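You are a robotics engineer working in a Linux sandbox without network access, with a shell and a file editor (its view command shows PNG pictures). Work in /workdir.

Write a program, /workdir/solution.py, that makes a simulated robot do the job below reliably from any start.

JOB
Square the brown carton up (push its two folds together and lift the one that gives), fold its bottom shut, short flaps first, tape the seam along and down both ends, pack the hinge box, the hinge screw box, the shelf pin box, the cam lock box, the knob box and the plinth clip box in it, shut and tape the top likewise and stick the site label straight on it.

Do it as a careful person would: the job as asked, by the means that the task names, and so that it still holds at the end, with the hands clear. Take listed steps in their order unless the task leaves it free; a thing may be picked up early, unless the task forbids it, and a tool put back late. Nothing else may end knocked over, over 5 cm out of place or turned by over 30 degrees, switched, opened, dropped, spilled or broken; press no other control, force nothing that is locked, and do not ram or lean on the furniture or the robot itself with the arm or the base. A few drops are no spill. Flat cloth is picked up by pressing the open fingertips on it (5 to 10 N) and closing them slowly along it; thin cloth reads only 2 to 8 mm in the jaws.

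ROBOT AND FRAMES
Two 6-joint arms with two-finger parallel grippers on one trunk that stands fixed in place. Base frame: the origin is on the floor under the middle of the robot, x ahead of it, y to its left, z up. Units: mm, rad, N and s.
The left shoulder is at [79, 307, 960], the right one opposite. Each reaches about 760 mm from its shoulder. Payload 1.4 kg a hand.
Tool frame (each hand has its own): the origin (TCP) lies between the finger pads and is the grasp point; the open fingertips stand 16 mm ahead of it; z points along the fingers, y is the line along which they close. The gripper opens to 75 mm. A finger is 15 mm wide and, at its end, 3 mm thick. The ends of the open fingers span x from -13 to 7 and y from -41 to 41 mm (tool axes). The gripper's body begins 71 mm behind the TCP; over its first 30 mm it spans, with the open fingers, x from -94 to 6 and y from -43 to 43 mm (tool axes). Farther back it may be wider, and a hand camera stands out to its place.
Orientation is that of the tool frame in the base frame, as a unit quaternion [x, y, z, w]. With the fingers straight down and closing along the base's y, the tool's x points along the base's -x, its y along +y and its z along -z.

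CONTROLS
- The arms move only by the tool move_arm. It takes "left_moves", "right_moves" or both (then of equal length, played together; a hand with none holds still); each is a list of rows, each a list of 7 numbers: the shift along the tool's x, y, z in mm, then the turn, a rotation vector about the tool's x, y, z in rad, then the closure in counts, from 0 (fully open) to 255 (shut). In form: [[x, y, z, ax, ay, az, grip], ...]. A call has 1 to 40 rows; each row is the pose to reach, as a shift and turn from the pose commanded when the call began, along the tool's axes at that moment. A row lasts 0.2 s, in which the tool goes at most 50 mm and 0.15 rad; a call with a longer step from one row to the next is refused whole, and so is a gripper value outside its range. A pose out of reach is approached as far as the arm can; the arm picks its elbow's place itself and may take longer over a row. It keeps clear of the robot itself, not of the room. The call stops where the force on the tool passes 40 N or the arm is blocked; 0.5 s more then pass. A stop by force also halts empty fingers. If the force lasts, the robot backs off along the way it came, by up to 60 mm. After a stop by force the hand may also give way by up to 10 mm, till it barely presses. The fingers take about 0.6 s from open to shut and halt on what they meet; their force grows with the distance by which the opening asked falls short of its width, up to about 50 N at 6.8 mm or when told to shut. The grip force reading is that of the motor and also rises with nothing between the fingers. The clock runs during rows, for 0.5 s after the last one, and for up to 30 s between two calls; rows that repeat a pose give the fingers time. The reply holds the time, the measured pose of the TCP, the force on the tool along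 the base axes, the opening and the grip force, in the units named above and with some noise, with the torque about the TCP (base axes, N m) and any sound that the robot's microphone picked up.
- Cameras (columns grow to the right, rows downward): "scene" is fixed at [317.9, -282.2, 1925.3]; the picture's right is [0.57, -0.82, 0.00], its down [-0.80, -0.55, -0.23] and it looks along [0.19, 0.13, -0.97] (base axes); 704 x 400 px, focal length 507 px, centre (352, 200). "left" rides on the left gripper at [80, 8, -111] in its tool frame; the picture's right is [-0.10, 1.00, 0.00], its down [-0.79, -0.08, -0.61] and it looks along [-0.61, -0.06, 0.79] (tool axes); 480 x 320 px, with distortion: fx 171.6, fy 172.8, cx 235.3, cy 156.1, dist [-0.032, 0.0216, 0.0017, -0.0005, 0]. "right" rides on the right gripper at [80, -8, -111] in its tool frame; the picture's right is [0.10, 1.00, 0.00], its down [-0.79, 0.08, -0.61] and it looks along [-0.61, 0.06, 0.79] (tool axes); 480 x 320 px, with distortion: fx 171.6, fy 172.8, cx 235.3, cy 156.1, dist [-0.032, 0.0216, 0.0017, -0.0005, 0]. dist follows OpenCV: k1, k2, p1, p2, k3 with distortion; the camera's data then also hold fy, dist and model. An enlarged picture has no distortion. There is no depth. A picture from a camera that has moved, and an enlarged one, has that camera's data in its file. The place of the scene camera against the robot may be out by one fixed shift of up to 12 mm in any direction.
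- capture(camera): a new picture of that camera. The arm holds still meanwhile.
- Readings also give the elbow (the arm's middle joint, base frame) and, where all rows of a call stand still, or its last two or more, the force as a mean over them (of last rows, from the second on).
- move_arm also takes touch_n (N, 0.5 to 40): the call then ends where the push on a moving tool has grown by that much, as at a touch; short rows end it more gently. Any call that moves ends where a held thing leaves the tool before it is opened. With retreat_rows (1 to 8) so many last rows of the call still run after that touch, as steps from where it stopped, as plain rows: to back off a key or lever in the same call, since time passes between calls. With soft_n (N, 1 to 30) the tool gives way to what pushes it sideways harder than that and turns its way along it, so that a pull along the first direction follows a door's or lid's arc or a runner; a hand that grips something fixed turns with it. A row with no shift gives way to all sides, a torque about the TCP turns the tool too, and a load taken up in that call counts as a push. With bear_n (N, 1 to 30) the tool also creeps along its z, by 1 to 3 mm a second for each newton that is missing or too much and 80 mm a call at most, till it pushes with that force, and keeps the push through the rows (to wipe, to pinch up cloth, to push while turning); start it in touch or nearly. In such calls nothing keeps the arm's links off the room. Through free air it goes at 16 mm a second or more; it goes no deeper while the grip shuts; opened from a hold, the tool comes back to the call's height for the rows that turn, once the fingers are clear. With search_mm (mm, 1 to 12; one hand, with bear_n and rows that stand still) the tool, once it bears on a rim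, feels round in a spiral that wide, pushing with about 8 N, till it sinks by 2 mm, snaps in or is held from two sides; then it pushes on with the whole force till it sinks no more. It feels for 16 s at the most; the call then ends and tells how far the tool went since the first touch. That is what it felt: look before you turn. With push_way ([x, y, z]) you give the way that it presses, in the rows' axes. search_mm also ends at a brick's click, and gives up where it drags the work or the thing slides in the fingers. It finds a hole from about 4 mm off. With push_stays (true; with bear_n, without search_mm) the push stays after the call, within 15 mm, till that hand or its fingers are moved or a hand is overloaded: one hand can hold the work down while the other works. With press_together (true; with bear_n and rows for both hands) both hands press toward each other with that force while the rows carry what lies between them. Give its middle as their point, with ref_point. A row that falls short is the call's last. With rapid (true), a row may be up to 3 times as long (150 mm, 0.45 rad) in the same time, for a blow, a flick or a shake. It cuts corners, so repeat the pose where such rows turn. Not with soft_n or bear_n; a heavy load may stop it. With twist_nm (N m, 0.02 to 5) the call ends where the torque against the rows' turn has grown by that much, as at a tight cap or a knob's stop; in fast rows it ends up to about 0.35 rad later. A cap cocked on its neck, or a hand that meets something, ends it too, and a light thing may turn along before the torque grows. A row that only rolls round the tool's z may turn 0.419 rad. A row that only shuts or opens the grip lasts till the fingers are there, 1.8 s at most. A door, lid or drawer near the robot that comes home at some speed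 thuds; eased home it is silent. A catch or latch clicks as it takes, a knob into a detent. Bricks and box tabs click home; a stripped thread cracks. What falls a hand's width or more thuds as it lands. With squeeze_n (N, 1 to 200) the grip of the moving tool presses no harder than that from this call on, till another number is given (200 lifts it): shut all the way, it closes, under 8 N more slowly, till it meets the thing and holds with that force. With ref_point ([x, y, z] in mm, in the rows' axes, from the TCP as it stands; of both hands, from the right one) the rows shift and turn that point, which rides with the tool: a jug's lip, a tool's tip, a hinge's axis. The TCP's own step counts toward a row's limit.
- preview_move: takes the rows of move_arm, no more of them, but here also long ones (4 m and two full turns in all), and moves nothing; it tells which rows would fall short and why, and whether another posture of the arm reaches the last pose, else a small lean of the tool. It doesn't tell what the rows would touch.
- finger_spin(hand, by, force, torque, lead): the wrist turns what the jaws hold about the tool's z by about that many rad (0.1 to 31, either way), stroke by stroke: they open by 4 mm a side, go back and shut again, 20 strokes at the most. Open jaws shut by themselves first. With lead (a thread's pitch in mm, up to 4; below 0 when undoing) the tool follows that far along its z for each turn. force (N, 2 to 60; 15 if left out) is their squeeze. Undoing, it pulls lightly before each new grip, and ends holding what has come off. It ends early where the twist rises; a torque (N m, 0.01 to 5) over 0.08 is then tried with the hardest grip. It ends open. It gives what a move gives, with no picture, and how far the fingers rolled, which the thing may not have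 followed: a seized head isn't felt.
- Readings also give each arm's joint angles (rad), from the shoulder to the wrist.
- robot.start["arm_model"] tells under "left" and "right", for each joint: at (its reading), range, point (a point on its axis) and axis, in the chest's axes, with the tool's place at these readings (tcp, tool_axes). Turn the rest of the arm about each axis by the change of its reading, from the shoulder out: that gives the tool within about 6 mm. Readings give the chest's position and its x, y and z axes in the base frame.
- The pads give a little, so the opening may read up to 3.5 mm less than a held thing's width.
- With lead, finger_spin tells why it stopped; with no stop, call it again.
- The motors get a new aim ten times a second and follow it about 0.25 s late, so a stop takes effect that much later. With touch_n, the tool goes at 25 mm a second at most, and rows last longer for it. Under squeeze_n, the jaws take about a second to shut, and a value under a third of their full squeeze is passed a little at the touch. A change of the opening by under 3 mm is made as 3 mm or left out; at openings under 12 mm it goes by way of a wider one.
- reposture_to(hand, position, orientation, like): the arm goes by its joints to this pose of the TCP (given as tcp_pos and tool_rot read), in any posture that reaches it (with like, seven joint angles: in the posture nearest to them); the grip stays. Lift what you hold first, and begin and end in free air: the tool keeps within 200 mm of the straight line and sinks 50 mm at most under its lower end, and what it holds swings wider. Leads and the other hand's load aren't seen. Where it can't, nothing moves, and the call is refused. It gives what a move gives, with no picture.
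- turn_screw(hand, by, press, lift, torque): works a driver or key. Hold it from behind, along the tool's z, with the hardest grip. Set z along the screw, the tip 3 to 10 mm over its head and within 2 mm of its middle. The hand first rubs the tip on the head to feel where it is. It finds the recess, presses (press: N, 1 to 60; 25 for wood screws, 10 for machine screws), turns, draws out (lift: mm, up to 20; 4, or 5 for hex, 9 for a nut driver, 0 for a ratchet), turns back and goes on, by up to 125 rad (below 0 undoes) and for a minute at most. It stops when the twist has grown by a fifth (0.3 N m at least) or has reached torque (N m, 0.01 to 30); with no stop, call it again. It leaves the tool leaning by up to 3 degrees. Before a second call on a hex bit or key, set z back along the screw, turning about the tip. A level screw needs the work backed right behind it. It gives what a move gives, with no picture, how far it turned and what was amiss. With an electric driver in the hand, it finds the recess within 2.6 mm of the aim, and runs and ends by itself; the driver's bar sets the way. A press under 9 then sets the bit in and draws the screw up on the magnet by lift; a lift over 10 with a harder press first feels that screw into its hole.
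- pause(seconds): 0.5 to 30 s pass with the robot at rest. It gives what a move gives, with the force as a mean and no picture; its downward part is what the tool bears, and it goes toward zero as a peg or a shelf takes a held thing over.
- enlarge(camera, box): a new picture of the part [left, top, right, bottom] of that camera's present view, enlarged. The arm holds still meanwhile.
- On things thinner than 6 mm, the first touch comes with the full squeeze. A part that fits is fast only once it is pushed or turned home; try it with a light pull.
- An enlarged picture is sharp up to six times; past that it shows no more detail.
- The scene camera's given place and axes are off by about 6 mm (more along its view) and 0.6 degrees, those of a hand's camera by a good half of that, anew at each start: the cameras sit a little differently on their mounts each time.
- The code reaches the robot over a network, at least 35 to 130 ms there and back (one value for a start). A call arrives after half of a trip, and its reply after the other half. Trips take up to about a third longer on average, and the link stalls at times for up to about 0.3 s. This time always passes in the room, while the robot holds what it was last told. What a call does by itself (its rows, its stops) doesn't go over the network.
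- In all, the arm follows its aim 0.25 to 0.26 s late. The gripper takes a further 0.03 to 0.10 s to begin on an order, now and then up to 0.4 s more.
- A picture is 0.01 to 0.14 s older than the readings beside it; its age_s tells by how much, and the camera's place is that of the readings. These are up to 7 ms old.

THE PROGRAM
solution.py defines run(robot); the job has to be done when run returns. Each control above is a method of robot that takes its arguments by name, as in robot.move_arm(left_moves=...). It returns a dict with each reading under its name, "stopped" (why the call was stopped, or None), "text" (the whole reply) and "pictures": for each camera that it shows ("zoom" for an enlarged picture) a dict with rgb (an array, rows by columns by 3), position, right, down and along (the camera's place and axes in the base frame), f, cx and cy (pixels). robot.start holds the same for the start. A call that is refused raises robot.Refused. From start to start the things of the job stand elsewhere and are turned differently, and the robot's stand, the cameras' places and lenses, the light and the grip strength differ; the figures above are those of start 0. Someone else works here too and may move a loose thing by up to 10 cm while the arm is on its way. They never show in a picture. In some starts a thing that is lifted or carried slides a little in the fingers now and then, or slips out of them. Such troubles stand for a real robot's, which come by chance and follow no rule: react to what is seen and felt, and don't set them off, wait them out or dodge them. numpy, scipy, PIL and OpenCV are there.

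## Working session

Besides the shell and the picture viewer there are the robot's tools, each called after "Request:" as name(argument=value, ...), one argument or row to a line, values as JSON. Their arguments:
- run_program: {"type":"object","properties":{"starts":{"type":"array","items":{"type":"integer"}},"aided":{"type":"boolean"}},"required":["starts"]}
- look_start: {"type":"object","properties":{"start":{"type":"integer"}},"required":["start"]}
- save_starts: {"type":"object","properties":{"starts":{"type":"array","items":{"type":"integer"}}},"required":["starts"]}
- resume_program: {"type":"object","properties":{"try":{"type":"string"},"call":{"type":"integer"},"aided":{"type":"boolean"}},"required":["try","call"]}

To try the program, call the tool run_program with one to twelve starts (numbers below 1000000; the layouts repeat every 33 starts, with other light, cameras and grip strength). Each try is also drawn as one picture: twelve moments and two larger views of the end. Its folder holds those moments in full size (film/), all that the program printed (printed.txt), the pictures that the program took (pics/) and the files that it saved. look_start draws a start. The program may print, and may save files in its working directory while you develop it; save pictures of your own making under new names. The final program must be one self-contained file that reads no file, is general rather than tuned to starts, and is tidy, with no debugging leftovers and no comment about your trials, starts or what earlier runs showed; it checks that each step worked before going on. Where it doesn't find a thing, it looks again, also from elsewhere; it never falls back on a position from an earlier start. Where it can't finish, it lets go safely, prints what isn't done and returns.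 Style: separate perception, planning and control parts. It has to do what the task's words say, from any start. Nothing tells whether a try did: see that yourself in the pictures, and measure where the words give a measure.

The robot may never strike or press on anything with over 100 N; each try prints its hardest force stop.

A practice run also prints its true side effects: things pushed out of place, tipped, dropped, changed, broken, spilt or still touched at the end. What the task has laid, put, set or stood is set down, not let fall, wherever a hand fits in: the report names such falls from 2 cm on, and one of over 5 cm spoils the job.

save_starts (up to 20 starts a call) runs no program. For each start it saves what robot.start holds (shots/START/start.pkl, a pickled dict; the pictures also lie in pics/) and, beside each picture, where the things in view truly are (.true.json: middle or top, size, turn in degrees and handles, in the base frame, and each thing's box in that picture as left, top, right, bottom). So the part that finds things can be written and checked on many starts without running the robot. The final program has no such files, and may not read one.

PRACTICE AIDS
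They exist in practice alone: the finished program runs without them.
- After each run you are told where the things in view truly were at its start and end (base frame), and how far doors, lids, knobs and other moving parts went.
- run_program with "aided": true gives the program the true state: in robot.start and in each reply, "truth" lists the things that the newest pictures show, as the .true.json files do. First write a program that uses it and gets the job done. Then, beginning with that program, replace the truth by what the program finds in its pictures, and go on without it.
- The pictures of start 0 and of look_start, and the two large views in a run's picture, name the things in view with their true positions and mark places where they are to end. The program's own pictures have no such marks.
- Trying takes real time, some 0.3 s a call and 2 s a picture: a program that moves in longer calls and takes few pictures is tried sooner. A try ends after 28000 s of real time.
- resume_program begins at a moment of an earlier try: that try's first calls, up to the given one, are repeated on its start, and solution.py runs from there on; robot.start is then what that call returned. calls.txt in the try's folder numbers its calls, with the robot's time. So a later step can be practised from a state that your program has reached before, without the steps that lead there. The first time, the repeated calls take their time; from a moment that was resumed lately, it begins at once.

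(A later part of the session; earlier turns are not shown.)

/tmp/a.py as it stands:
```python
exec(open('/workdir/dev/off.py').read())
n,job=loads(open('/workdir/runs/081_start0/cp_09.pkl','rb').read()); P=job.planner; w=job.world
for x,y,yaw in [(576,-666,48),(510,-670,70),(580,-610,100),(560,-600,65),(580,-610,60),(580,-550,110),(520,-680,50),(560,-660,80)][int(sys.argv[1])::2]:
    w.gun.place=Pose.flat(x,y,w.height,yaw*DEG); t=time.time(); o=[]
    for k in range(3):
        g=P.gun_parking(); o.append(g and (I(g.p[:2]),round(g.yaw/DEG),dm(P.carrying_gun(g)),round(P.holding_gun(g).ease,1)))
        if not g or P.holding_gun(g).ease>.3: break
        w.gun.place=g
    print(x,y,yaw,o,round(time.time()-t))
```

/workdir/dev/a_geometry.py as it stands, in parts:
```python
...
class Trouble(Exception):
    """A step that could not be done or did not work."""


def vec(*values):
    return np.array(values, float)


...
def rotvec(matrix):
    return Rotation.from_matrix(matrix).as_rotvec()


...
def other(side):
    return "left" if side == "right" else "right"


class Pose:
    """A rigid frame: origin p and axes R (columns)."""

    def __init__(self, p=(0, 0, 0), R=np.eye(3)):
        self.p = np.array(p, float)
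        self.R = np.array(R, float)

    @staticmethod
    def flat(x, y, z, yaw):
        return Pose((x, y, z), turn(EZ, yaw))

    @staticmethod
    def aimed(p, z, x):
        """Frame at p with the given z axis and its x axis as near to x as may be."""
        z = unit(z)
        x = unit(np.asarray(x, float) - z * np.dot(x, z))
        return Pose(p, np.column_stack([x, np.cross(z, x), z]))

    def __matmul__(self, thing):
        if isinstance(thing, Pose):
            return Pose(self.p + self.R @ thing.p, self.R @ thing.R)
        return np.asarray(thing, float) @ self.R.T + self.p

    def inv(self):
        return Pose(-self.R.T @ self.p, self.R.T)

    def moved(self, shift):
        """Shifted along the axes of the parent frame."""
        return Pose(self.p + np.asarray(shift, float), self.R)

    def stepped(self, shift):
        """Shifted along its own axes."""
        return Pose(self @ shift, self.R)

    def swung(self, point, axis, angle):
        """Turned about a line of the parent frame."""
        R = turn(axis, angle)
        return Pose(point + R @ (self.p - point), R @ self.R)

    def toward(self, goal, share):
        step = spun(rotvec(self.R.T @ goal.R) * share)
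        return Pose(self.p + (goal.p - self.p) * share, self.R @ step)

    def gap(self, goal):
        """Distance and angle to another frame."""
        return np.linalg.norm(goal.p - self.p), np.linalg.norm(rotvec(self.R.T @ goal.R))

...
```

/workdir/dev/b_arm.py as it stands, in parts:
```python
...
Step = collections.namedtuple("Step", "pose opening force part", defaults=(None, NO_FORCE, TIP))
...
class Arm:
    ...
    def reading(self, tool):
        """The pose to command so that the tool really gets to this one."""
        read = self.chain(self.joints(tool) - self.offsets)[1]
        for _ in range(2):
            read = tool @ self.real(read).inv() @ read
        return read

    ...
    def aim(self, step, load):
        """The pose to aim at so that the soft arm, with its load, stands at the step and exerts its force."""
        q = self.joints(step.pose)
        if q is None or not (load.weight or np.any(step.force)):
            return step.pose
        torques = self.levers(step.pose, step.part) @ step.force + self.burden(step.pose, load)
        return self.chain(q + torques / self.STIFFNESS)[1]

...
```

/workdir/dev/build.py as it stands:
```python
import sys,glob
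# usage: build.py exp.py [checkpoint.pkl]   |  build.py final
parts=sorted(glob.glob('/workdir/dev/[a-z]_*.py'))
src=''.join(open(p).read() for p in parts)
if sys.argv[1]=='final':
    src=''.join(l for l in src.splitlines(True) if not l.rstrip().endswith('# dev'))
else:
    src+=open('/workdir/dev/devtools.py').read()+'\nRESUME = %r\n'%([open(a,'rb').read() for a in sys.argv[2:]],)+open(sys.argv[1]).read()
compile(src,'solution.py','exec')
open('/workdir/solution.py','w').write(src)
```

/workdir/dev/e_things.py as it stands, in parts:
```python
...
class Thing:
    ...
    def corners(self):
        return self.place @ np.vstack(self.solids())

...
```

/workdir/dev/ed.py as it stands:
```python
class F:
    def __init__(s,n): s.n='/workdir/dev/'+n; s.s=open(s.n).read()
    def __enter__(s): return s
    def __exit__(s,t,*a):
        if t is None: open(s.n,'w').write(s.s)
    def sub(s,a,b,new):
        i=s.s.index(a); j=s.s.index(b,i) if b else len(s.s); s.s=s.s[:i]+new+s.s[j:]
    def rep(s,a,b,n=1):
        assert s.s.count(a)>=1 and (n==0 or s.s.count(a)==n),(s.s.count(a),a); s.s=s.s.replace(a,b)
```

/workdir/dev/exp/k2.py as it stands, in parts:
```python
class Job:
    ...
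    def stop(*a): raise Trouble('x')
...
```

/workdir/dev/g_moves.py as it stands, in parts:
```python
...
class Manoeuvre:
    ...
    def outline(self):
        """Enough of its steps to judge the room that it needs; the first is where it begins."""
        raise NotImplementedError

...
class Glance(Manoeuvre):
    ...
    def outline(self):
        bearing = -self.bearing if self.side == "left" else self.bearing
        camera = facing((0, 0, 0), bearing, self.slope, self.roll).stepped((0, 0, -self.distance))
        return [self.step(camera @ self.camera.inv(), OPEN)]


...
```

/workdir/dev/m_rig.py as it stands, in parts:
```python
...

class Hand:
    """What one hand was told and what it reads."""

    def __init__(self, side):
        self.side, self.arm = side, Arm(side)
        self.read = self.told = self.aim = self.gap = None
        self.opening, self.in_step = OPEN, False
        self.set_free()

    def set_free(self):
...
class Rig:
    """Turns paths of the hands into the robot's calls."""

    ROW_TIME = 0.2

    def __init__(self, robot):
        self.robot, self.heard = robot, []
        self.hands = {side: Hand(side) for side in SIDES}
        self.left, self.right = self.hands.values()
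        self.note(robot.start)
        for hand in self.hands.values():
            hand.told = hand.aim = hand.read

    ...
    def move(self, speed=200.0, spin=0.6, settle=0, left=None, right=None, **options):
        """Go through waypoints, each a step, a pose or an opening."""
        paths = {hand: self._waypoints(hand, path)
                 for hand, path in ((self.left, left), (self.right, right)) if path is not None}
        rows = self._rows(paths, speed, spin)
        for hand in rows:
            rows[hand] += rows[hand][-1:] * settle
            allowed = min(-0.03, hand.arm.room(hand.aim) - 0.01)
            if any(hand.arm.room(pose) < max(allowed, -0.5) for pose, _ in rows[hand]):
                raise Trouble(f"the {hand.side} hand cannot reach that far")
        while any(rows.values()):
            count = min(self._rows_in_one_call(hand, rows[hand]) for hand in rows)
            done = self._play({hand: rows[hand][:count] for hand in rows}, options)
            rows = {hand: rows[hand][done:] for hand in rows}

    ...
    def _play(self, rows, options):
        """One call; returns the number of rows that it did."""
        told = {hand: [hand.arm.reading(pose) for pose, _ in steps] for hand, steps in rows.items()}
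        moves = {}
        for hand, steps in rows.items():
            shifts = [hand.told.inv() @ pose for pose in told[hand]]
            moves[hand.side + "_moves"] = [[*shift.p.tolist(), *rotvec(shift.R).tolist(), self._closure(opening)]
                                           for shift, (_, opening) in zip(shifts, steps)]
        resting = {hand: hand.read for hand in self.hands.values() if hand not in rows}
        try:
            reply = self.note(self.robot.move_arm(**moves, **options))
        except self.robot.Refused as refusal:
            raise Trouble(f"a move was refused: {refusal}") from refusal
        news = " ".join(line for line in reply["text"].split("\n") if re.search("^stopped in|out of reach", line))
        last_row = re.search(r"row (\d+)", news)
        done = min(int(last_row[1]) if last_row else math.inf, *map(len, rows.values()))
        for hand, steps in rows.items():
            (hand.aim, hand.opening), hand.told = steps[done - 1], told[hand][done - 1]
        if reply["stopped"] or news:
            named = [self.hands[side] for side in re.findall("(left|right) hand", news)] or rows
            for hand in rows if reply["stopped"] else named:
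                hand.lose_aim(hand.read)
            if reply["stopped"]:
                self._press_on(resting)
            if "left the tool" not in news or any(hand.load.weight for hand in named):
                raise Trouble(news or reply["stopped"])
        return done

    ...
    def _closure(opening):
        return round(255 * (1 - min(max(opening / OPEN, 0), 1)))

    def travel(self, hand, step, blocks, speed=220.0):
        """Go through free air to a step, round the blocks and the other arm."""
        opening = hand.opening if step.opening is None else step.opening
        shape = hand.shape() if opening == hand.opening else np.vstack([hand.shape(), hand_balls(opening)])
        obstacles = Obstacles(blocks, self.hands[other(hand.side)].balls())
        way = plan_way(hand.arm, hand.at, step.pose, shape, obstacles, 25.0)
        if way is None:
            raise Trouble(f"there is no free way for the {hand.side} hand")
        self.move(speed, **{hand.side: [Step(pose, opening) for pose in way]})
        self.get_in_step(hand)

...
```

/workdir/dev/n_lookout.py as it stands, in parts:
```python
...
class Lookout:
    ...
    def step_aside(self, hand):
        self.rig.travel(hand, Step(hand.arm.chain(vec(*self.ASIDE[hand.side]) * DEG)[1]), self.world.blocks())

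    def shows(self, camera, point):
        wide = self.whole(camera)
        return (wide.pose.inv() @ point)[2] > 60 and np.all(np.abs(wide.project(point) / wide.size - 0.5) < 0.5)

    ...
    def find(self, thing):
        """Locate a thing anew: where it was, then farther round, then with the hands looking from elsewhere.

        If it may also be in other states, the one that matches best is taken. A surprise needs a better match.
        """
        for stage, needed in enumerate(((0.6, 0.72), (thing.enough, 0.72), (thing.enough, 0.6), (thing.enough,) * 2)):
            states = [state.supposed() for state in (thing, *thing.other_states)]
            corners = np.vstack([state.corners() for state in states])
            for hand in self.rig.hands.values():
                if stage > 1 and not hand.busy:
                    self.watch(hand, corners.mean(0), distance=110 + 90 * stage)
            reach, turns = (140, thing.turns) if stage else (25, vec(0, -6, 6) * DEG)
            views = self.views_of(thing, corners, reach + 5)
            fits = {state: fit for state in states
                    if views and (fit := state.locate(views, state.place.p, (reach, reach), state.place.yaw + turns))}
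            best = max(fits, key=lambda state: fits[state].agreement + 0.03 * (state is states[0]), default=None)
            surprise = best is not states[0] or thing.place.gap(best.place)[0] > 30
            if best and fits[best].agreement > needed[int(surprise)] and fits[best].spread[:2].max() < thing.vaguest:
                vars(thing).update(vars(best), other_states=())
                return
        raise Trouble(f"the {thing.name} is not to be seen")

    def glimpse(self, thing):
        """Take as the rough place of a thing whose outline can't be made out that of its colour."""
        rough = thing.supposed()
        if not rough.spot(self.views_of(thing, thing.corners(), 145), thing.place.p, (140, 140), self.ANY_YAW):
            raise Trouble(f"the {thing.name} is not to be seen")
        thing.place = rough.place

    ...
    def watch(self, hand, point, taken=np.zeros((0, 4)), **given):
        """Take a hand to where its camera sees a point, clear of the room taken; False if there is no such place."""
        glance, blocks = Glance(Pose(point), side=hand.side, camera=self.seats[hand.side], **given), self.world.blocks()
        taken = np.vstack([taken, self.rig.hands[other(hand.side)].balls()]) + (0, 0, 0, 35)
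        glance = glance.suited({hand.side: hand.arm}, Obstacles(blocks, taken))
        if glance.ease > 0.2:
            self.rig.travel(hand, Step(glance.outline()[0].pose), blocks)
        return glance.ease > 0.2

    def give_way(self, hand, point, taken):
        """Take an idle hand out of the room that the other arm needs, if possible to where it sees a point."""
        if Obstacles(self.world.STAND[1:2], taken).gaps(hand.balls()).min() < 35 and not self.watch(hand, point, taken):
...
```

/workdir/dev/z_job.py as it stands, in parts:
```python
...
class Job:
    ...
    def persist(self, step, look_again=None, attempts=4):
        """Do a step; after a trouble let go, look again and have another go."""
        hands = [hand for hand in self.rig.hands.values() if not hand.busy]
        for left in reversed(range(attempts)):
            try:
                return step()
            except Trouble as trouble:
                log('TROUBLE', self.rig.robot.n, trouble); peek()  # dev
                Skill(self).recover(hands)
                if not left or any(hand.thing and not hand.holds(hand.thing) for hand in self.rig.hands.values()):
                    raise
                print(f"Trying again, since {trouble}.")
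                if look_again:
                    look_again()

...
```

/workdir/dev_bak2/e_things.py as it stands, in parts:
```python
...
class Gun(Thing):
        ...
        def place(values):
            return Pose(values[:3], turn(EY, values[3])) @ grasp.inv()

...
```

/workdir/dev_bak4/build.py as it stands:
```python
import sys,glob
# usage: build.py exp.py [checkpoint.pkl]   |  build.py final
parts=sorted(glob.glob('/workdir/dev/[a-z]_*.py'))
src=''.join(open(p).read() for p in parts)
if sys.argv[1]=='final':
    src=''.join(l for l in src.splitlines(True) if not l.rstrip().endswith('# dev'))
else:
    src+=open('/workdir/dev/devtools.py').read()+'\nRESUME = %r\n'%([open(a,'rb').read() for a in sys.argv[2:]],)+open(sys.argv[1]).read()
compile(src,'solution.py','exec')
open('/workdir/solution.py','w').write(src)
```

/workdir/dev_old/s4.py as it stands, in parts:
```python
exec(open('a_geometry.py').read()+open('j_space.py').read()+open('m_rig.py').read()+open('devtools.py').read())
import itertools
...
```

```bash
cd /workdir/dev; cat > /tmp/e.py <<'E'
exec(open('/workdir/dev/ed.py').read())
with F('a_geometry.py') as f:
    f.rep('''    """A step that could not be done or did not work."""
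''','''    """A step that could not be done or did not work."""


class Barred(Trouble):
    """A hand has no free way to where it should go."""
''')
with F('m_rig.py') as f:
    f.rep('''class Hand:
''','''# A row of a call: the real pose aimed at, the opening, and the pose that the robot is told for it.
Row = collections.namedtuple("Row", "aim opening told")


class Hand:
''')
    f.rep('''        while any(rows.values()):
            count =''','''            rows[hand] = [Row(aim, opening, hand.arm.reading(aim)) for aim, opening in rows[hand]]
        while any(rows.values()):
            rows = self._shortened(rows)
            count =''')
    f.sub('''    @staticmethod
    def _rows_in_one_call''','''        resting = {hand''','''    @staticmethod
    def _shortened(rows):
        """Cut rows that are too long into parts, such as the first one after a stop."""
        pairs = {hand: list(zip([Row(hand.aim, hand.opening, hand.told), *steps], steps))
                 for hand, steps in rows.items()}
        gaps = np.array([[a.told.gap(b.told) for a, b in each] for each in pairs.values()])
        counts = 1 + (gaps / Rig.LONGEST_ROW).max(axis=(0, 2)).astype(int)
        return {hand: [Row(a.aim.toward(b.aim, share), b.opening, a.told.toward(b.told, share))
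                       for (a, b), count in zip(each, counts) for share in np.linspace(0, 1, count + 1)[1:]]
                for hand, each in pairs.items()}

    @staticmethod
    def _rows_in_one_call(hand, rows):
        for count, row in enumerate(rows[:40]):
            if hand.aim.gap(row.aim)[1] > 2.0:
                return count
        return min(40, len(rows))

    def _play(self, rows, options):
        """One call; returns the number of rows that it did."""
        moves = {}
        for hand, steps in rows.items():
            shifts = [hand.told.inv() @ row.told for row in steps]
            moves[hand.side + "_moves"] = [[*shift.p.tolist(), *rotvec(shift.R).tolist(), self._closure(row.opening)]
                                           for shift, row in zip(shifts, steps)]
''')
    f.rep('''(hand.aim, hand.opening), hand.told = steps[done - 1], told[hand][done - 1]''','''hand.aim, hand.opening, hand.told = steps[done - 1]''')
    f.rep('''    ROW_TIME = 0.2
''','''    ROW_TIME, LONGEST_ROW = 0.2, (48.0, 0.144)
''')
    f.rep('raise Trouble(f"there is no free way','raise Barred(f"there is no free way')
with F('n_lookout.py') as f:
    f.rep('''    def shows(self''','''    def clear_away(self, hands):
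        """Take these hands aside as far as they have a free way; one may have to wait for the other."""
        waiting = list(hands)
        for hand in waiting * 2:
            if hand in waiting:
                with contextlib.suppress(Barred):
                    self.step_aside(hand)
                    waiting.remove(hand)

    def shows(self''')
    f.rep('''            for hand in self.rig.hands.values():
                if stage > 1 and not hand.busy:
                    self.watch(hand, corners.mean(0), distance=110 + 90 * stage)
''','''            if stage > 1:
                self.look_from_elsewhere(corners.mean(0), 110 + 90 * stage)
''')
    f.rep('''    def glimpse(self''','''    def look_from_elsewhere(self, point, distance):
        """Let the idle hands watch a point; those that can't get out of the other cameras' way."""
        idle = [hand for hand in self.rig.hands.values() if not hand.busy]
        self.clear_away([hand for hand in idle if not self.watch(hand, point, distance=distance)])

    def glimpse(self''')
    f.rep('''        if glance.ease > 0.2:
            self.rig.travel(hand, Step(glance.outline()[0].pose), blocks)
        return glance.ease > 0.2
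''','''        if glance.ease > 0.2:
            with contextlib.suppress(Barred):
                self.rig.travel(hand, Step(glance.outline()[0].pose), blocks)
                return True
        return False
''')
    f.rep("False if there is no such place.","False if it gets to none.")
with F('z_job.py') as f:
    f.rep('''                if look_again:
''','''                if isinstance(trouble, Barred):
                    self.eyes.clear_away([hand for hand in hands if not hand.busy])
                if look_again:
''')
    f.rep('''        for hand in self.rig.hands.values():
            self.eyes.step_aside(hand)
''','''        self.eyes.clear_away(self.rig.hands.values())
''')
E
python3 /tmp/e.py; sed -n '/^class Pose/,/^def /p' a_geometry.py | head -60; sed -n '/^class Gun(/,/^class Label(/p' e_things.py; sed -n '/^class Thing/,/^class Box/p' e_things.py
```

```text
class Pose:
    """A rigid frame: origin p and axes R (columns)."""

    def __init__(self, p=(0, 0, 0), R=np.eye(3)):
        self.p = np.array(p, float)
        self.R = np.array(R, float)

    @staticmethod
    def flat(x, y, z, yaw):
        return Pose((x, y, z), turn(EZ, yaw))

    @staticmethod
    def aimed(p, z, x):
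        """Frame at p with the given z axis and its x axis as near to x as may be."""
        z = unit(z)
        x = unit(np.asarray(x, float) - z * np.dot(x, z))
        return Pose(p, np.column_stack([x, np.cross(z, x), z]))

    def __matmul__(self, thing):
        if isinstance(thing, Pose):
            return Pose(self.p + self.R @ thing.p, self.R @ thing.R)
        return np.asarray(thing, float) @ self.R.T + self.p

    def inv(self):
        return Pose(-self.R.T @ self.p, self.R.T)

    def moved(self, shift):
        """Shifted along the axes of the parent frame."""
        return Pose(self.p + np.asarray(shift, float), self.R)

    def stepped(self, shift):
        """Shifted along its own axes."""
        return Pose(self @ shift, self.R)

    def swung(self, point, axis, angle):
        """Turned about a line of the parent frame."""
        R = turn(axis, angle)
        return Pose(point + R @ (self.p - point), R @ self.R)

    def toward(self, goal, share):
        step = spun(rotvec(self.R.T @ goal.R) * share)
        return Pose(self.p + (goal.p - self.p) * share, self.R @ step)

    def gap(self, goal):
        """Distance and angle to another frame."""
        return np.linalg.norm(goal.p - self.p), np.linalg.norm(rotvec(self.R.T @ goal.R))

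    @property
    def yaw(self):
        return math.atan2(self.R[1, 0], self.R[0, 0])


def facing(point, heading, pitch, roll=0.0, lean=0.0, part=(0, 0, 0)):
class Gun(Thing):
    """The tape gun, lying on its side; x runs from its handle to its head."""

    MIDDLE_HEIGHT, HANDLE_Y = 30.0, -20.0
    ROLL, ROLL_RADIUS, ROLLER = vec(31.5, 5, 30), 53.0, vec(136, -55.5, 30)
    WEIGHT, BALANCE, SQUEEZE = 4.6, vec(10, 0, 30), 200.0
    width = 22.0
    colours = ("scarlet", "amber")
    spacing, grid = 6.0, 4.0

    def __init__(self):
        roll = np.vstack([ring(self.ROLL_RADIUS, 24) + self.ROLL + EZ * z for z in (-24, 24.5)])
        super().__init__("tape gun", [roll, cuboid((-156, -31, 18), (-31, -9, 45))])

    @classmethod
    def load(cls, place):
        """The gun as the load of a hand in whose tool frame it has this place."""
        balls = [balls_at(ring(26, 6) + cls.ROLL, 33), balls_at([cls.ROLLER + EZ * z for z in (-16, 0, 16)], 14),
                 [(100, -35, 22, 20)], balls_at([(x, cls.HANDLE_Y, 30) for x in range(-50, -150, -30)], 18)]
        return Load(placed(place, np.vstack(balls)), cls.WEIGHT, place @ cls.BALANCE)

    @classmethod
    def in_hand(cls, view, place):
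        """The gun's place in the tool frame, going by its red hub in a view that is given in that frame.

        From the place given it may have turned about the pads and slid along itself.
        """
        hub, red = ring(35.5, 24) + cls.ROLL + EZ * 26, view.rgb[..., 0] + np.float32(1)

        def slid(values):
            return Pose(np.zeros(3), turn(EY, values[2])) @ place.stepped((*values[:2], 0))

        fit = fit_shape([(view, view.likeness("scarlet") * red / ndimage.maximum_filter(red, 15))],
                        lambda values: [slid(values) @ hub], np.zeros(3), (10, 4, 0.2), (25, 16, 10, 6, 3), 3.0)
        log('   held', fit.values[:2], fit.values[2] / DEG, fit.agreement, 'roller', place.inv() @ slid(fit.values) @ cls.ROLLER - cls.ROLLER)  # dev
        return slid(fit.values) if fit.agreement > 0.5 else place

    def blocks(self):
        return [Block(self.place, (-158, -32, 0), (-20, 0, 46)), Block(self.place, (-20, -45, 0), (82, 57, 58)),
                Block(self.place, (80, -70, 0), (150, -20, 58))]


class Label(Thing):
class Thing:
    """Something on the table. Its place is a level frame on the table, or None while unknown."""

    colours = ()
    spacing, grid, enough, vaguest = 4.0, 3.0, 0.45, 2.0
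    turns = np.arange(-48, 49, 8) * DEG
    loose, taken_from, other_states = True, None, ()

    def __init__(self, name, solids=()):
        self.name, self.shape, self.place = name, list(solids), None

    @property
    def home(self):
        return self.taken_from or self.place

    def solids(self):
        """Convex solids, as corners in the frame of its place, that make up what is seen of it."""
        return self.shape

    def corners(self):
        return self.place @ np.vstack(self.solids())

    def blocks(self):
        corners = np.vstack(self.solids())
        return [Block(self.place, corners.min(0), corners.max(0))]

    def supposed(self, **changes):
        """A copy of it as it would be after these changes."""
        twin = copy.copy(self)
        vars(twin).update(changes)
        return twin

    def evidence(self, view):
        return view.likeness(*self.colours)

    def fit(self, sights, frame):
        def solids_of(values):
            return [Pose.flat(*values[:2], frame.p[2], values[2]) @ solid for solid in self.solids()]
        return fit_shape(sights, solids_of, (*frame.p[:2], frame.yaw), (30, 30, 0.5), spacing=self.spacing)

    def adopt(self, values, height):
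        self.place = Pose.flat(*values[:2], height, values[2])

    def sights(self, views):
        return [(view, self.evidence(view)) for view in views]

    def spot(self, views, centre, half, yaws):
        """Search a wide part of the table and take the best match as its rough place; False if there is none."""
        score, place = search_shape(self.sights(views), self.solids(), centre, half, yaws, 1.5 * self.grid)[0]
        self.place = place if score > 0.0 else None
        self.last = round(score, 2)  # dev
        return self.place is not None

    def more_seeds(self, seeds):
        """Further places to start a fit from, if those that the search liked best gave no good one."""
        return [self.place]

    def locate(self, views, centre, half, yaws):
        """Search the views round a point of the table; take the best fit, if there is one, and return it."""
        sights = self.sights(views)
        found = search_shape(sights, self.solids(), centre, half, yaws, self.grid)
        seeds = [frame for score, frame in found if score > 0.05]
        fits = [self.fit(sights, frame) for frame in seeds[:3]]
        if all(fit.agreement < 0.8 for fit in fits):
            fits += [self.fit(sights, frame) for frame in self.more_seeds(seeds)]
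        last = [round(float(x), 2) for x in (found[0][0], *sorted([fit.agreement for fit in fits])[-1:])]; was = self.place  # dev
        best = max(fits, key=lambda fit: fit.agreement, default=None)
        if best:
            self.adopt(best.values, centre[2])
            last += [round(best.spread[:2].max(), 1)] * bool(best.spread[:2].max() > 1.5)  # dev
        seen(self, was, views, last, fits)  # dev
        return best


class Box(Thing):
```

```bash
cd /workdir; for f in runs/0[6-9][0-9]*/log.txt; do awk -v f=$(basename $(dirname $f)) '/== checkpoint/{s=$3" "$NF} /^TROUBLE.*(left the tool|slipped out)/{print f,s,$2}' $f; done | grep -v pack; ls -d runs/0[6-9][0-9]* | wc -l; grep -l "checkpoint 01" runs/0[6-9]*/log.txt | xargs grep -l "checkpoint 1[89]" | wc -l
```

```text
079_start6 09 seal 238
081_start0 09 seal 204
083_start0  207
084_start0  207
085_start18 08 seal 354
79
29
```

```bash
cd /workdir/dev; python3 build.py exp/a.py; OMP_NUM_THREADS=1 timeout 500 python3 dry.py 7 | tail -3; cat l2.sh
```

```text
plan Dab(80 90) 1.00
The carton is packed, taped and labelled.
dry ok 788 s
#!/bin/bash
# troubles of the runs of one batch
for d in /workdir/runs/$1_start*; do echo "-- $(basename $d): $(grep checkpoint $d/log.txt | tail -1 | cut -d' ' -f3,6)"; awk '/checkpoint/{s=$3} /TROUBLE|GAVE|Not done|label [-0-9]|force on the tool|blocked|out of reach|thud/{print s, substr($0,1,170)}' $d/log.txt; done
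```

Request:
run_program(
  starts=[34,35,39,40,43,44,45,46,47,48,49,54],
  aided=true,
)

```text
start 34: the program ran to its end; ended at 1261 s after 694 calls; force stops 0; side effects: none; picture: runs/091_start34/film.png
truly, at the start (base frame, mm): brown carton middle [385.0, -95.0, 742.0], turned -93.0 degrees; hinge box middle [336.0, 270.0, 758.0], turned -89.0 degrees; brown carton inside top [340.0, -92.0, 828.0], turned -93.0 degrees; hinge screw box middle [264.0, 112.0, 756.0], turned 108.0 degrees; shelf pin box middle [404.0, 91.0, 754.0], turned -110.0 degrees; cam lock box middle [299.0, 385.0, 757.0], turned -45.0 degrees; knob box middle [438.0, 190.0, 759.0], turned 79.0 degrees; plinth clip box middle [453.0, 321.0, 757.0], turned -178.0 degrees; site label middle [574.0, 140.0, 815.0], turned -70.0 degrees; brown carton left bottom flap middle [297.0, -55.0, 749.0], turned to 0.0 degrees (shut 90.0, open 0.0); brown carton front bottom flap middle [291.0, -90.0, 742.0], turned to 0.0 degrees (shut 90.0, open 0.0); brown carton left wall middle [387.0, -60.0, 749.0], turned to 2.0 degrees (shut 90.0, open 0.0); brown carton back bottom flap middle [282.0, -260.0, 752.0], turned to 0.0 degrees (shut 90.0, open 0.0); brown carton left top flap middle [476.0, -64.0, 749.0], turned to 0.0 degrees (shut 90.0, open 0.0); brown carton back wall middle [376.0, -264.0, 752.0], turned to 178.0 degrees (shut 90.0, open 0.0); brown carton front top flap middle [479.0, -99.0, 742.0], turned to 0.0 degrees (shut 90.0, open 0.0)
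truly, at the end (base frame, mm): brown carton middle [583.0, -249.0, 792.0], turned -70.0 degrees; hinge box middle [495.0, -352.0, 765.0], turned -161.0 degrees; brown carton inside top [501.0, -279.0, 748.0], turned -70.0 degrees; hinge screw box middle [560.0, -338.0, 763.0], turned 19.0 degrees; shelf pin box middle [471.0, -281.0, 759.0], turned 22.0 degrees; cam lock box middle [527.0, -268.0, 762.0], turned -158.0 degrees; knob box middle [473.0, -289.0, 799.0], turned 23.0 degrees; plinth clip box middle [532.0, -288.0, 797.0], turned 23.0 degrees; site label middle [462.0, -297.0, 845.0], turned -160.0 degrees
truly, parts that move: brown carton left bottom flap turns from 90 (shut) to 0 (open) degrees: 0 at the start, 0 to 163.3 on the way, 89.7 at the end; brown carton front bottom flap turns from 90 (shut) to 0 (open) degrees: 0 at the start, -1.8 to 90.3 on the way, 90 at the end; brown carton left wall turns from 90 (shut) to 0 (open) degrees: 2 at the start, 2 to 135 on the way, 89.6 at the end; brown carton back bottom flap turns from 90 (shut) to 0 (open) degrees: 0 at the start, -4.4 to 90.3 on the way, 90 at the end; brown carton left top flap turns from 90 (shut) to 0 (open) degrees: 0 at the start, -1.4 to 163.7 on the way, 89.9 at the end; brown carton back wall turns from 90 (shut) to 0 (open) degrees: 178 at the start, 45 to 178 on the way, 90.4 at the end; brown carton front top flap turns from 90 (shut) to 0 (open) degrees: 0 at the start, -8.5 to 90.3 on the way, 90.2 at the end; brown carton back top flap turns from 90 (shut) to 0 (open) degrees: 0 at the start, -0.9 to 90.3 on the way, 90.2 at the end
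Trying again, since stopped in row 6 (left hand): the held thing left the tool; the commanded pose is now the measured one.
Trying again, since the hinge box is not to be seen.
The carton is packed, taped and labelled.

start 35: the program ran to its end; ended at 1108 s after 615 calls; force stops 0; side effects: none; picture: runs/091_start35/film.png
truly, at the start (base frame, mm): brown carton middle [481.0, -240.0, 742.0], turned -76.0 degrees; hinge box middle [548.0, 54.0, 758.0], turned -91.0 degrees; brown carton inside top [437.0, -250.0, 828.0], turned -76.0 degrees; hinge screw box middle [421.0, 53.0, 756.0], turned 4.0 degrees; shelf pin box middle [445.0, -51.0, 754.0], turned 4.0 degrees; cam lock box middle [676.0, 164.0, 757.0], turned 67.0 degrees; knob box middle [525.0, 242.0, 759.0], turned 78.0 degrees; plinth clip box middle [547.0, -47.0, 757.0], turned 71.0 degrees; site label middle [668.0, 19.0, 815.0], turned -98.0 degrees; brown carton left bottom flap middle [385.0, -227.0, 749.0], turned to 0.0 degrees (shut 90.0, open 0.0); brown carton front bottom flap middle [389.0, -262.0, 742.0], turned to 0.0 degrees (shut 90.0, open 0.0); brown carton left wall middle [472.0, -205.0, 749.0], turned to 2.0 degrees (shut 90.0, open 0.0); brown carton back bottom flap middle [429.0, -427.0, 752.0], turned to 0.0 degrees (shut 90.0, open 0.0); brown carton left top flap middle [560.0, -184.0, 749.0], turned to 0.0 degrees (shut 90.0, open 0.0); brown carton front top flap middle [572.0, -218.0, 742.0], turned to 0.0 degrees (shut 90.0, open 0.0); brown carton back wall middle [521.0, -405.0, 752.0], turned to 178.0 degrees (shut 90.0, open 0.0)
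truly, at the end (base frame, mm): brown carton middle [564.0, -282.0, 792.0], turned -66.0 degrees; hinge box middle [484.0, -395.0, 765.0], turned -157.0 degrees; brown carton inside top [485.0, -317.0, 748.0], turned -66.0 degrees; hinge screw box middle [547.0, -374.0, 763.0], turned -157.0 degrees; shelf pin box middle [456.0, -326.0, 759.0], turned -154.0 degrees; knob box middle [460.0, -335.0, 799.0], turned 23.0 degrees; plinth clip box middle [514.0, -321.0, 797.0], turned 26.0 degrees; site label middle [450.0, -333.0, 845.0], turned -156.0 degrees
truly, parts that move: brown carton left bottom flap turns from 90 (shut) to 0 (open) degrees: 0 at the start, 0 to 159 on the way, 89.7 at the end; brown carton front bottom flap turns from 90 (shut) to 0 (open) degrees: 0 at the start, -1.5 to 90.3 on the way, 90 at the end; brown carton left wall turns from 90 (shut) to 0 (open) degrees: 2 at the start, 2 to 135 on the way, 89.4 at the end; brown carton back bottom flap turns from 90 (shut) to 0 (open) degrees: 0 at the start, -3.6 to 90.3 on the way, 90 at the end; brown carton left top flap turns from 90 (shut) to 0 (open) degrees: 0 at the start, -1.4 to 156.5 on the way, 90 at the end; brown carton front top flap turns from 90 (shut) to 0 (open) degrees: 0 at the start, -6 to 90.3 on the way, 90.2 at the end; brown carton back wall turns from 90 (shut) to 0 (open) degrees: 178 at the start, 45 to 178 on the way, 90.6 at the end; brown carton back top flap turns from 90 (shut) to 0 (open) degrees: 0 at the start, -0.2 to 90.3 on the way, 90.2 at the end
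The carton is packed, taped and labelled.

start 39: the simulator could not run this start; take another

start 40: the program ran to its end; ended at 1124 s after 630 calls; force stops 0; side effects: none; picture: runs/091_start40/film.png
truly, at the start (base frame, mm): brown carton middle [411.0, -120.0, 742.0], turned -90.0 degrees; hinge box middle [405.0, 319.0, 758.0], turned -64.0 degrees; brown carton inside top [366.0, -120.0, 828.0], turned -90.0 degrees; hinge screw box middle [342.0, 158.0, 756.0], turned 165.0 degrees; shelf pin box middle [289.0, 64.0, 754.0], turned 177.0 degrees; cam lock box middle [524.0, 317.0, 757.0], turned -143.0 degrees; knob box middle [295.0, 280.0, 759.0], turned 122.0 degrees; plinth clip box middle [437.0, 108.0, 757.0], turned -72.0 degrees; site label middle [580.0, 127.0, 815.0], turned -111.0 degrees; brown carton left bottom flap middle [321.0, -84.0, 749.0], turned to 0.0 degrees (shut 90.0, open 0.0); brown carton front bottom flap middle [317.0, -119.0, 742.0], turned to 0.0 degrees (shut 90.0, open 0.0); brown carton left wall middle [411.0, -85.0, 749.0], turned to 2.0 degrees (shut 90.0, open 0.0); brown carton back bottom flap middle [316.0, -289.0, 752.0], turned to 0.0 degrees (shut 90.0, open 0.0); brown carton left top flap middle [501.0, -85.0, 749.0], turned to 0.0 degrees (shut 90.0, open 0.0); label feeder middle [604.0, 118.0, 777.0], turned -111.0 degrees; brown carton front top flap middle [505.0, -121.0, 742.0], turned to 0.0 degrees (shut 90.0, open 0.0)
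truly, at the end (base frame, mm): brown carton middle [552.0, -266.0, 792.0], turned -71.0 degrees; hinge box middle [462.0, -371.0, 765.0], turned -162.0 degrees; brown carton inside top [470.0, -295.0, 748.0], turned -71.0 degrees; hinge screw box middle [527.0, -355.0, 763.0], turned 18.0 degrees; shelf pin box middle [438.0, -301.0, 759.0], turned 23.0 degrees; cam lock box middle [496.0, -286.0, 762.0], turned -160.0 degrees; knob box middle [444.0, -309.0, 799.0], turned 19.0 degrees; plinth clip box middle [501.0, -304.0, 797.0], turned -159.0 degrees; site label middle [433.0, -310.0, 845.0], turned -161.0 degrees
truly, parts that move: brown carton left bottom flap turns from 90 (shut) to 0 (open) degrees: 0 at the start, 0 to 162.5 on the way, 89.7 at the end; brown carton front bottom flap turns from 90 (shut) to 0 (open) degrees: 0 at the start, -1.4 to 90.3 on the way, 90 at the end; brown carton left wall turns from 90 (shut) to 0 (open) degrees: 2 at the start, 2 to 135 on the way, 89.4 at the end; brown carton back bottom flap turns from 90 (shut) to 0 (open) degrees: 0 at the start, -1.5 to 90.3 on the way, 90 at the end; brown carton left top flap turns from 90 (shut) to 0 (open) degrees: 0 at the start, -1.5 to 155 on the way, 89.9 at the end; brown carton front top flap turns from 90 (shut) to 0 (open) degrees: 0 at the start, -2.3 to 90.3 on the way, 90.2 at the end; brown carton back wall turns from 90 (shut) to 0 (open) degrees: 178 at the start, 45 to 178 on the way, 90.6 at the end; brown carton back top flap turns from 90 (shut) to 0 (open) degrees: 0 at the start, -0.2 to 90.3 on the way, 90.2 at the end
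The carton is packed, taped and labelled.

start 43: the program ran to its end; ended at 1078 s after 597 calls; force stops 0; side effects: none; picture: runs/091_start43/film.png
truly, at the start (base frame, mm): brown carton middle [495.0, -270.0, 742.0], turned -90.0 degrees; hinge box middle [407.0, 81.0, 758.0], turned -171.0 degrees; brown carton inside top [450.0, -270.0, 828.0], turned -90.0 degrees; hinge screw box middle [382.0, -9.0, 756.0], turned -92.0 degrees; shelf pin box middle [344.0, -81.0, 754.0], turned -53.0 degrees; cam lock box middle [517.0, 96.0, 757.0], turned -120.0 degrees; knob box middle [492.0, -9.0, 759.0], turned -92.0 degrees; plinth clip box middle [492.0, -88.0, 757.0], turned -89.0 degrees; site label middle [615.0, -25.0, 815.0], turned -90.0 degrees; brown carton left bottom flap middle [405.0, -235.0, 749.0], turned to 0.0 degrees (shut 90.0, open 0.0); brown carton front bottom flap middle [401.0, -270.0, 742.0], turned to 0.0 degrees (shut 90.0, open 0.0); brown carton left wall middle [495.0, -235.0, 749.0], turned to 2.0 degrees (shut 90.0, open 0.0); brown carton back bottom flap middle [401.0, -440.0, 752.0], turned to 0.0 degrees (shut 90.0, open 0.0); brown carton back wall middle [495.0, -440.0, 752.0], turned to 178.0 degrees (shut 90.0, open 0.0); brown carton left top flap middle [585.0, -235.0, 749.0], turned to 0.0 degrees (shut 90.0, open 0.0); brown carton front top flap middle [589.0, -270.0, 742.0], turned to 0.0 degrees (shut 90.0, open 0.0)
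truly, at the end (base frame, mm): brown carton middle [545.0, -277.0, 792.0], turned -66.0 degrees; hinge box middle [468.0, -387.0, 765.0], turned 23.0 degrees; hinge screw box middle [531.0, -367.0, 763.0], turned -157.0 degrees; shelf pin box middle [439.0, -317.0, 759.0], turned -153.0 degrees; cam lock box middle [494.0, -298.0, 762.0], turned -155.0 degrees; knob box middle [443.0, -327.0, 799.0], turned -157.0 degrees; plinth clip box middle [499.0, -317.0, 797.0], turned -154.0 degrees; site label middle [428.0, -328.0, 845.0], turned -156.0 degrees; brown carton back wall middle [386.0, -347.0, 792.0], turned to 90.4 degrees (shut 90.0, open 0.0)
truly, parts that move: brown carton left bottom flap turns from 90 (shut) to 0 (open) degrees: 0 at the start, 0 to 162.9 on the way, 89.7 at the end; brown carton front bottom flap turns from 90 (shut) to 0 (open) degrees: 0 at the start, -1.5 to 90.3 on the way, 90 at the end; brown carton left wall turns from 90 (shut) to 0 (open) degrees: 2 at the start, 2 to 135 on the way, 89.6 at the end; brown carton back bottom flap turns from 90 (shut) to 0 (open) degrees: 0 at the start, -2.2 to 90.3 on the way, 90 at the end; brown carton back wall turns from 90 (shut) to 0 (open) degrees: 178 at the start, 45 to 178 on the way, 90.4 at the end; brown carton left top flap turns from 90 (shut) to 0 (open) degrees: 0 at the start, -1.4 to 156.6 on the way, 89.9 at the end; brown carton front top flap turns from 90 (shut) to 0 (open) degrees: 0 at the start, -2.9 to 90.3 on the way, 90.2 at the end; brown carton back top flap turns from 90 (shut) to 0 (open) degrees: 0 at the start, -0.1 to 90.3 on the way, 90.2 at the end
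The carton is packed, taped and labelled.

start 44: the simulator could not run this start; take another

start 45: the program ran to its end; ended at 1150 s after 664 calls; force stops 0; side effects: none; picture: runs/091_start45/film.png
truly, at the start (base frame, mm): brown carton middle [507.0, -183.0, 742.0], turned -64.0 degrees; hinge box middle [573.0, 121.0, 758.0], turned 58.0 degrees; brown carton inside top [467.0, -203.0, 828.0], turned -64.0 degrees; hinge screw box middle [445.0, 152.0, 756.0], turned 109.0 degrees; shelf pin box middle [409.0, 41.0, 754.0], turned -112.0 degrees; cam lock box middle [467.0, 262.0, 757.0], turned -78.0 degrees; knob box middle [531.0, 6.0, 759.0], turned 102.0 degrees; plinth clip box middle [650.0, 257.0, 757.0], turned 68.0 degrees; site label middle [727.0, -18.0, 815.0], turned -58.0 degrees; brown carton left bottom flap middle [411.0, -191.0, 749.0], turned to 0.0 degrees (shut 90.0, open 0.0); brown carton front bottom flap middle [423.0, -225.0, 742.0], turned to 0.0 degrees (shut 90.0, open 0.0); brown carton left wall middle [492.0, -152.0, 749.0], turned to 2.0 degrees (shut 90.0, open 0.0); brown carton left top flap middle [572.0, -112.0, 749.0], turned to 0.0 degrees (shut 90.0, open 0.0); brown carton back bottom flap middle [498.0, -377.0, 752.0], turned to 0.0 degrees (shut 90.0, open 0.0); brown carton front top flap middle [591.0, -142.0, 742.0], turned to 0.0 degrees (shut 90.0, open 0.0); brown carton back wall middle [582.0, -335.0, 752.0], turned to 178.0 degrees (shut 90.0, open 0.0)
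truly, at the end (base frame, mm): brown carton middle [558.0, -272.0, 792.0], turned -67.0 degrees; hinge box middle [478.0, -383.0, 765.0], turned 22.0 degrees; brown carton inside top [479.0, -307.0, 748.0], turned -67.0 degrees; hinge screw box middle [542.0, -366.0, 763.0], turned 24.0 degrees; shelf pin box middle [450.0, -315.0, 757.0], turned -153.0 degrees; cam lock box middle [507.0, -296.0, 762.0], turned -154.0 degrees; knob box middle [454.0, -326.0, 798.0], turned 22.0 degrees; plinth clip box middle [510.0, -312.0, 797.0], turned 24.0 degrees; site label middle [445.0, -319.0, 845.0], turned 21.0 degrees
truly, parts that move: brown carton left bottom flap turns from 90 (shut) to 0 (open) degrees: 0 at the start, 0 to 163 on the way, 89.7 at the end; brown carton front bottom flap turns from 90 (shut) to 0 (open) degrees: 0 at the start, -1.7 to 90.3 on the way, 90 at the end; brown carton left wall turns from 90 (shut) to 0 (open) degrees: 2 at the start, 2 to 135 on the way, 89.7 at the end; brown carton left top flap turns from 90 (shut) to 0 (open) degrees: 0 at the start, -1.5 to 162.8 on the way, 90 at the end; brown carton back bottom flap turns from 90 (shut) to 0 (open) degrees: 0 at the start, -3.9 to 90.3 on the way, 90 at the end; brown carton front top flap turns from 90 (shut) to 0 (open) degrees: 0 at the start, -6.4 to 90.3 on the way, 90.2 at the end; brown carton back wall turns from 90 (shut) to 0 (open) degrees: 178 at the start, 45 to 178 on the way, 90.3 at the end; brown carton right wall turns from 90 (shut) to 0 (open) degrees: 2 at the start, 2 to 90.8 on the way, 89.7 at the end
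Trying again, since the hinge box is not where it was.
The carton is packed, taped and labelled.

start 46: the program ran to its end; ended at 1168 s after 640 calls; force stops 0; side effects: none; picture: runs/091_start46/film.png
truly, at the start (base frame, mm): brown carton middle [395.0, -220.0, 742.0], turned -90.0 degrees; hinge box middle [438.0, 201.0, 758.0], turned 6.0 degrees; brown carton inside top [350.0, -220.0, 828.0], turned -90.0 degrees; hinge screw box middle [255.0, 36.0, 756.0], turned -116.0 degrees; shelf pin box middle [282.0, -38.0, 754.0], turned -89.0 degrees; cam lock box middle [386.0, 72.0, 757.0], turned 141.0 degrees; knob box middle [291.0, 173.0, 759.0], turned -16.0 degrees; plinth clip box middle [392.0, -38.0, 757.0], turned -89.0 degrees; site label middle [515.0, 25.0, 815.0], turned -90.0 degrees; brown carton left bottom flap middle [305.0, -185.0, 749.0], turned to 0.0 degrees (shut 90.0, open 0.0); brown carton front bottom flap middle [301.0, -220.0, 742.0], turned to 0.0 degrees (shut 90.0, open 0.0); brown carton left wall middle [395.0, -185.0, 749.0], turned to 2.0 degrees (shut 90.0, open 0.0); brown carton back bottom flap middle [301.0, -390.0, 752.0], turned to 0.0 degrees (shut 90.0, open 0.0); brown carton back wall middle [395.0, -390.0, 752.0], turned to 178.0 degrees (shut 90.0, open 0.0); brown carton left top flap middle [485.0, -185.0, 749.0], turned to 0.0 degrees (shut 90.0, open 0.0); brown carton front top flap middle [489.0, -220.0, 742.0], turned to 0.0 degrees (shut 90.0, open 0.0)
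truly, at the end (base frame, mm): brown carton middle [544.0, -267.0, 792.0], turned -66.0 degrees; hinge box middle [463.0, -379.0, 765.0], turned -156.0 degrees; brown carton inside top [465.0, -302.0, 748.0], turned -66.0 degrees; hinge screw box middle [528.0, -359.0, 763.0], turned 23.0 degrees; shelf pin box middle [435.0, -311.0, 759.0], turned 26.0 degrees; cam lock box middle [490.0, -291.0, 762.0], turned 25.0 degrees; knob box middle [440.0, -320.0, 799.0], turned -156.0 degrees; plinth clip box middle [496.0, -308.0, 797.0], turned -154.0 degrees; site label middle [431.0, -325.0, 845.0], turned -156.0 degrees; brown carton back wall middle [386.0, -339.0, 792.0], turned to 90.5 degrees (shut 90.0, open 0.0)
truly, parts that move: brown carton left bottom flap turns from 90 (shut) to 0 (open) degrees: 0 at the start, 0 to 160.7 on the way, 89.7 at the end; brown carton front bottom flap turns from 90 (shut) to 0 (open) degrees: 0 at the start, -1.5 to 90.3 on the way, 90 at the end; brown carton left wall turns from 90 (shut) to 0 (open) degrees: 2 at the start, 2 to 135 on the way, 89.5 at the end; brown carton back bottom flap turns from 90 (shut) to 0 (open) degrees: 0 at the start, -4.1 to 90.3 on the way, 90 at the end; brown carton back wall turns from 90 (shut) to 0 (open) degrees: 178 at the start, 45 to 178 on the way, 90.5 at the end; brown carton left top flap turns from 90 (shut) to 0 (open) degrees: 0 at the start, -1.4 to 160.1 on the way, 89.9 at the end; brown carton front top flap turns from 90 (shut) to 0 (open) degrees: 0 at the start, -2.4 to 90.3 on the way, 90.2 at the end; brown carton back top flap turns from 90 (shut) to 0 (open) degrees: 0 at the start, -0.1 to 90.3 on the way, 90.2 at the end
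The carton is packed, taped and labelled.

start 47: the simulator could not run this start; take another

start 48: the simulator could not run this start; take another

start 49: the program ran to its end; ended at 1121 s after 620 calls; force stops 0; side effects: none; picture: runs/091_start49/film.png
truly, at the start (base frame, mm): brown carton middle [506.0, -263.0, 742.0], turned -71.0 degrees; hinge box middle [368.0, 70.0, 758.0], turned -89.0 degrees; brown carton inside top [464.0, -277.0, 828.0], turned -71.0 degrees; hinge screw box middle [667.0, 41.0, 756.0], turned -113.0 degrees; shelf pin box middle [409.0, 185.0, 754.0], turned 67.0 degrees; cam lock box middle [520.0, 141.0, 757.0], turned -74.0 degrees; knob box middle [460.0, -74.0, 759.0], turned 67.0 degrees; plinth clip box middle [342.0, -32.0, 757.0], turned -31.0 degrees; site label middle [672.0, -73.0, 815.0], turned -95.0 degrees; brown carton left bottom flap middle [409.0, -258.0, 749.0], turned to 0.0 degrees (shut 90.0, open 0.0); brown carton front bottom flap middle [417.0, -293.0, 742.0], turned to 0.0 degrees (shut 90.0, open 0.0); brown carton left wall middle [495.0, -229.0, 749.0], turned to 2.0 degrees (shut 90.0, open 0.0); brown carton back bottom flap middle [471.0, -454.0, 752.0], turned to 0.0 degrees (shut 90.0, open 0.0); brown carton back wall middle [560.0, -424.0, 752.0], turned to 178.0 degrees (shut 90.0, open 0.0); brown carton left top flap middle [580.0, -201.0, 749.0], turned to 0.0 degrees (shut 90.0, open 0.0); brown carton front top flap middle [595.0, -233.0, 742.0], turned to 0.0 degrees (shut 90.0, open 0.0)
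truly, at the end (base frame, mm): brown carton middle [569.0, -303.0, 792.0], turned -67.0 degrees; hinge box middle [491.0, -412.0, 765.0], turned -157.0 degrees; hinge screw box middle [555.0, -397.0, 763.0], turned -156.0 degrees; shelf pin box middle [455.0, -335.0, 760.0], turned 24.0 degrees; cam lock box middle [516.0, -326.0, 764.0], turned -154.0 degrees; knob box middle [467.0, -358.0, 799.0], turned 22.0 degrees; plinth clip box middle [519.0, -341.0, 798.0], turned -155.0 degrees; site label middle [453.0, -358.0, 845.0], turned -157.0 degrees
truly, parts that move: brown carton left bottom flap turns from 90 (shut) to 0 (open) degrees: 0 at the start, 0 to 159.5 on the way, 89.7 at the end; brown carton front bottom flap turns from 90 (shut) to 0 (open) degrees: 0 at the start, -1.5 to 90.3 on the way, 90 at the end; brown carton left wall turns from 90 (shut) to 0 (open) degrees: 2 at the start, 2 to 135 on the way, 89.4 at the end; brown carton back bottom flap turns from 90 (shut) to 0 (open) degrees: 0 at the start, -1.6 to 90.3 on the way, 90 at the end; brown carton back wall turns from 90 (shut) to 0 (open) degrees: 178 at the start, 45 to 178 on the way, 90.6 at the end; brown carton left top flap turns from 90 (shut) to 0 (open) degrees: 0 at the start, -1.5 to 158.4 on the way, 89.9 at the end; brown carton front top flap turns from 90 (shut) to 0 (open) degrees: 0 at the start, -4.3 to 90.3 on the way, 90.2 at the end; brown carton back top flap turns from 90 (shut) to 0 (open) degrees: 0 at the start, -0.2 to 90.3 on the way, 90.2 at the end
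The carton is packed, taped and labelled.

start 54: the program ran to its end; ended at 1111 s after 621 calls; force stops 0; side effects: none; picture: runs/091_start54/film.png
truly, at the start (base frame, mm): brown carton middle [495.0, -220.0, 742.0], turned -90.0 degrees; hinge box middle [382.0, 120.0, 758.0], turned -88.0 degrees; brown carton inside top [450.0, -220.0, 828.0], turned -90.0 degrees; hinge screw box middle [349.0, 50.0, 756.0], turned 98.0 degrees; shelf pin box middle [365.0, 194.0, 754.0], turned 104.0 degrees; cam lock box middle [580.0, 141.0, 757.0], turned 11.0 degrees; knob box middle [484.0, 156.0, 759.0], turned 102.0 degrees; plinth clip box middle [487.0, 46.0, 757.0], turned 69.0 degrees; site label middle [615.0, 25.0, 815.0], turned -90.0 degrees; brown carton front bottom flap middle [401.0, -220.0, 742.0], turned to 0.0 degrees (shut 90.0, open 0.0); brown carton left bottom flap middle [405.0, -185.0, 749.0], turned to 0.0 degrees (shut 90.0, open 0.0); brown carton back bottom flap middle [401.0, -390.0, 752.0], turned to 0.0 degrees (shut 90.0, open 0.0); brown carton left wall middle [495.0, -185.0, 749.0], turned to 2.0 degrees (shut 90.0, open 0.0); brown carton back wall middle [495.0, -390.0, 752.0], turned to 178.0 degrees (shut 90.0, open 0.0); brown carton left top flap middle [585.0, -185.0, 749.0], turned to 0.0 degrees (shut 90.0, open 0.0); brown carton front top flap middle [589.0, -220.0, 742.0], turned to 0.0 degrees (shut 90.0, open 0.0)
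truly, at the end (base frame, mm): brown carton middle [545.0, -273.0, 792.0], turned -67.0 degrees; hinge box middle [462.0, -382.0, 765.0], turned -157.0 degrees; hinge screw box middle [525.0, -364.0, 763.0], turned 24.0 degrees; shelf pin box middle [436.0, -313.0, 759.0], turned 24.0 degrees; cam lock box middle [492.0, -296.0, 762.0], turned 24.0 degrees; knob box middle [439.0, -323.0, 799.0], turned 22.0 degrees; plinth clip box middle [495.0, -312.0, 797.0], turned 24.0 degrees; site label middle [431.0, -323.0, 845.0], turned -157.0 degrees; brown carton back wall middle [386.0, -342.0, 792.0], turned to 90.6 degrees (shut 90.0, open 0.0)
truly, parts that move: brown carton front bottom flap turns from 90 (shut) to 0 (open) degrees: 0 at the start, -1.9 to 90.3 on the way, 90 at the end; brown carton left bottom flap turns from 90 (shut) to 0 (open) degrees: 0 at the start, 0 to 157.4 on the way, 89.7 at the end; brown carton back bottom flap turns from 90 (shut) to 0 (open) degrees: 0 at the start, -2.8 to 90.3 on the way, 90 at the end; brown carton left wall turns from 90 (shut) to 0 (open) degrees: 2 at the start, 2 to 135 on the way, 89.4 at the end; brown carton back wall turns from 90 (shut) to 0 (open) degrees: 178 at the start, 45 to 178 on the way, 90.6 at the end; brown carton left top flap turns from 90 (shut) to 0 (open) degrees: 0 at the start, -1.5 to 159 on the way, 90 at the end; brown carton front top flap turns from 90 (shut) to 0 (open) degrees: 0 at the start, -10.3 to 90.3 on the way, 90.2 at the end; brown carton back top flap turns from 90 (shut) to 0 (open) degrees: 0 at the start, 0 to 90.3 on the way, 90.2 at the end
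The carton is packed, taped and labelled.
```

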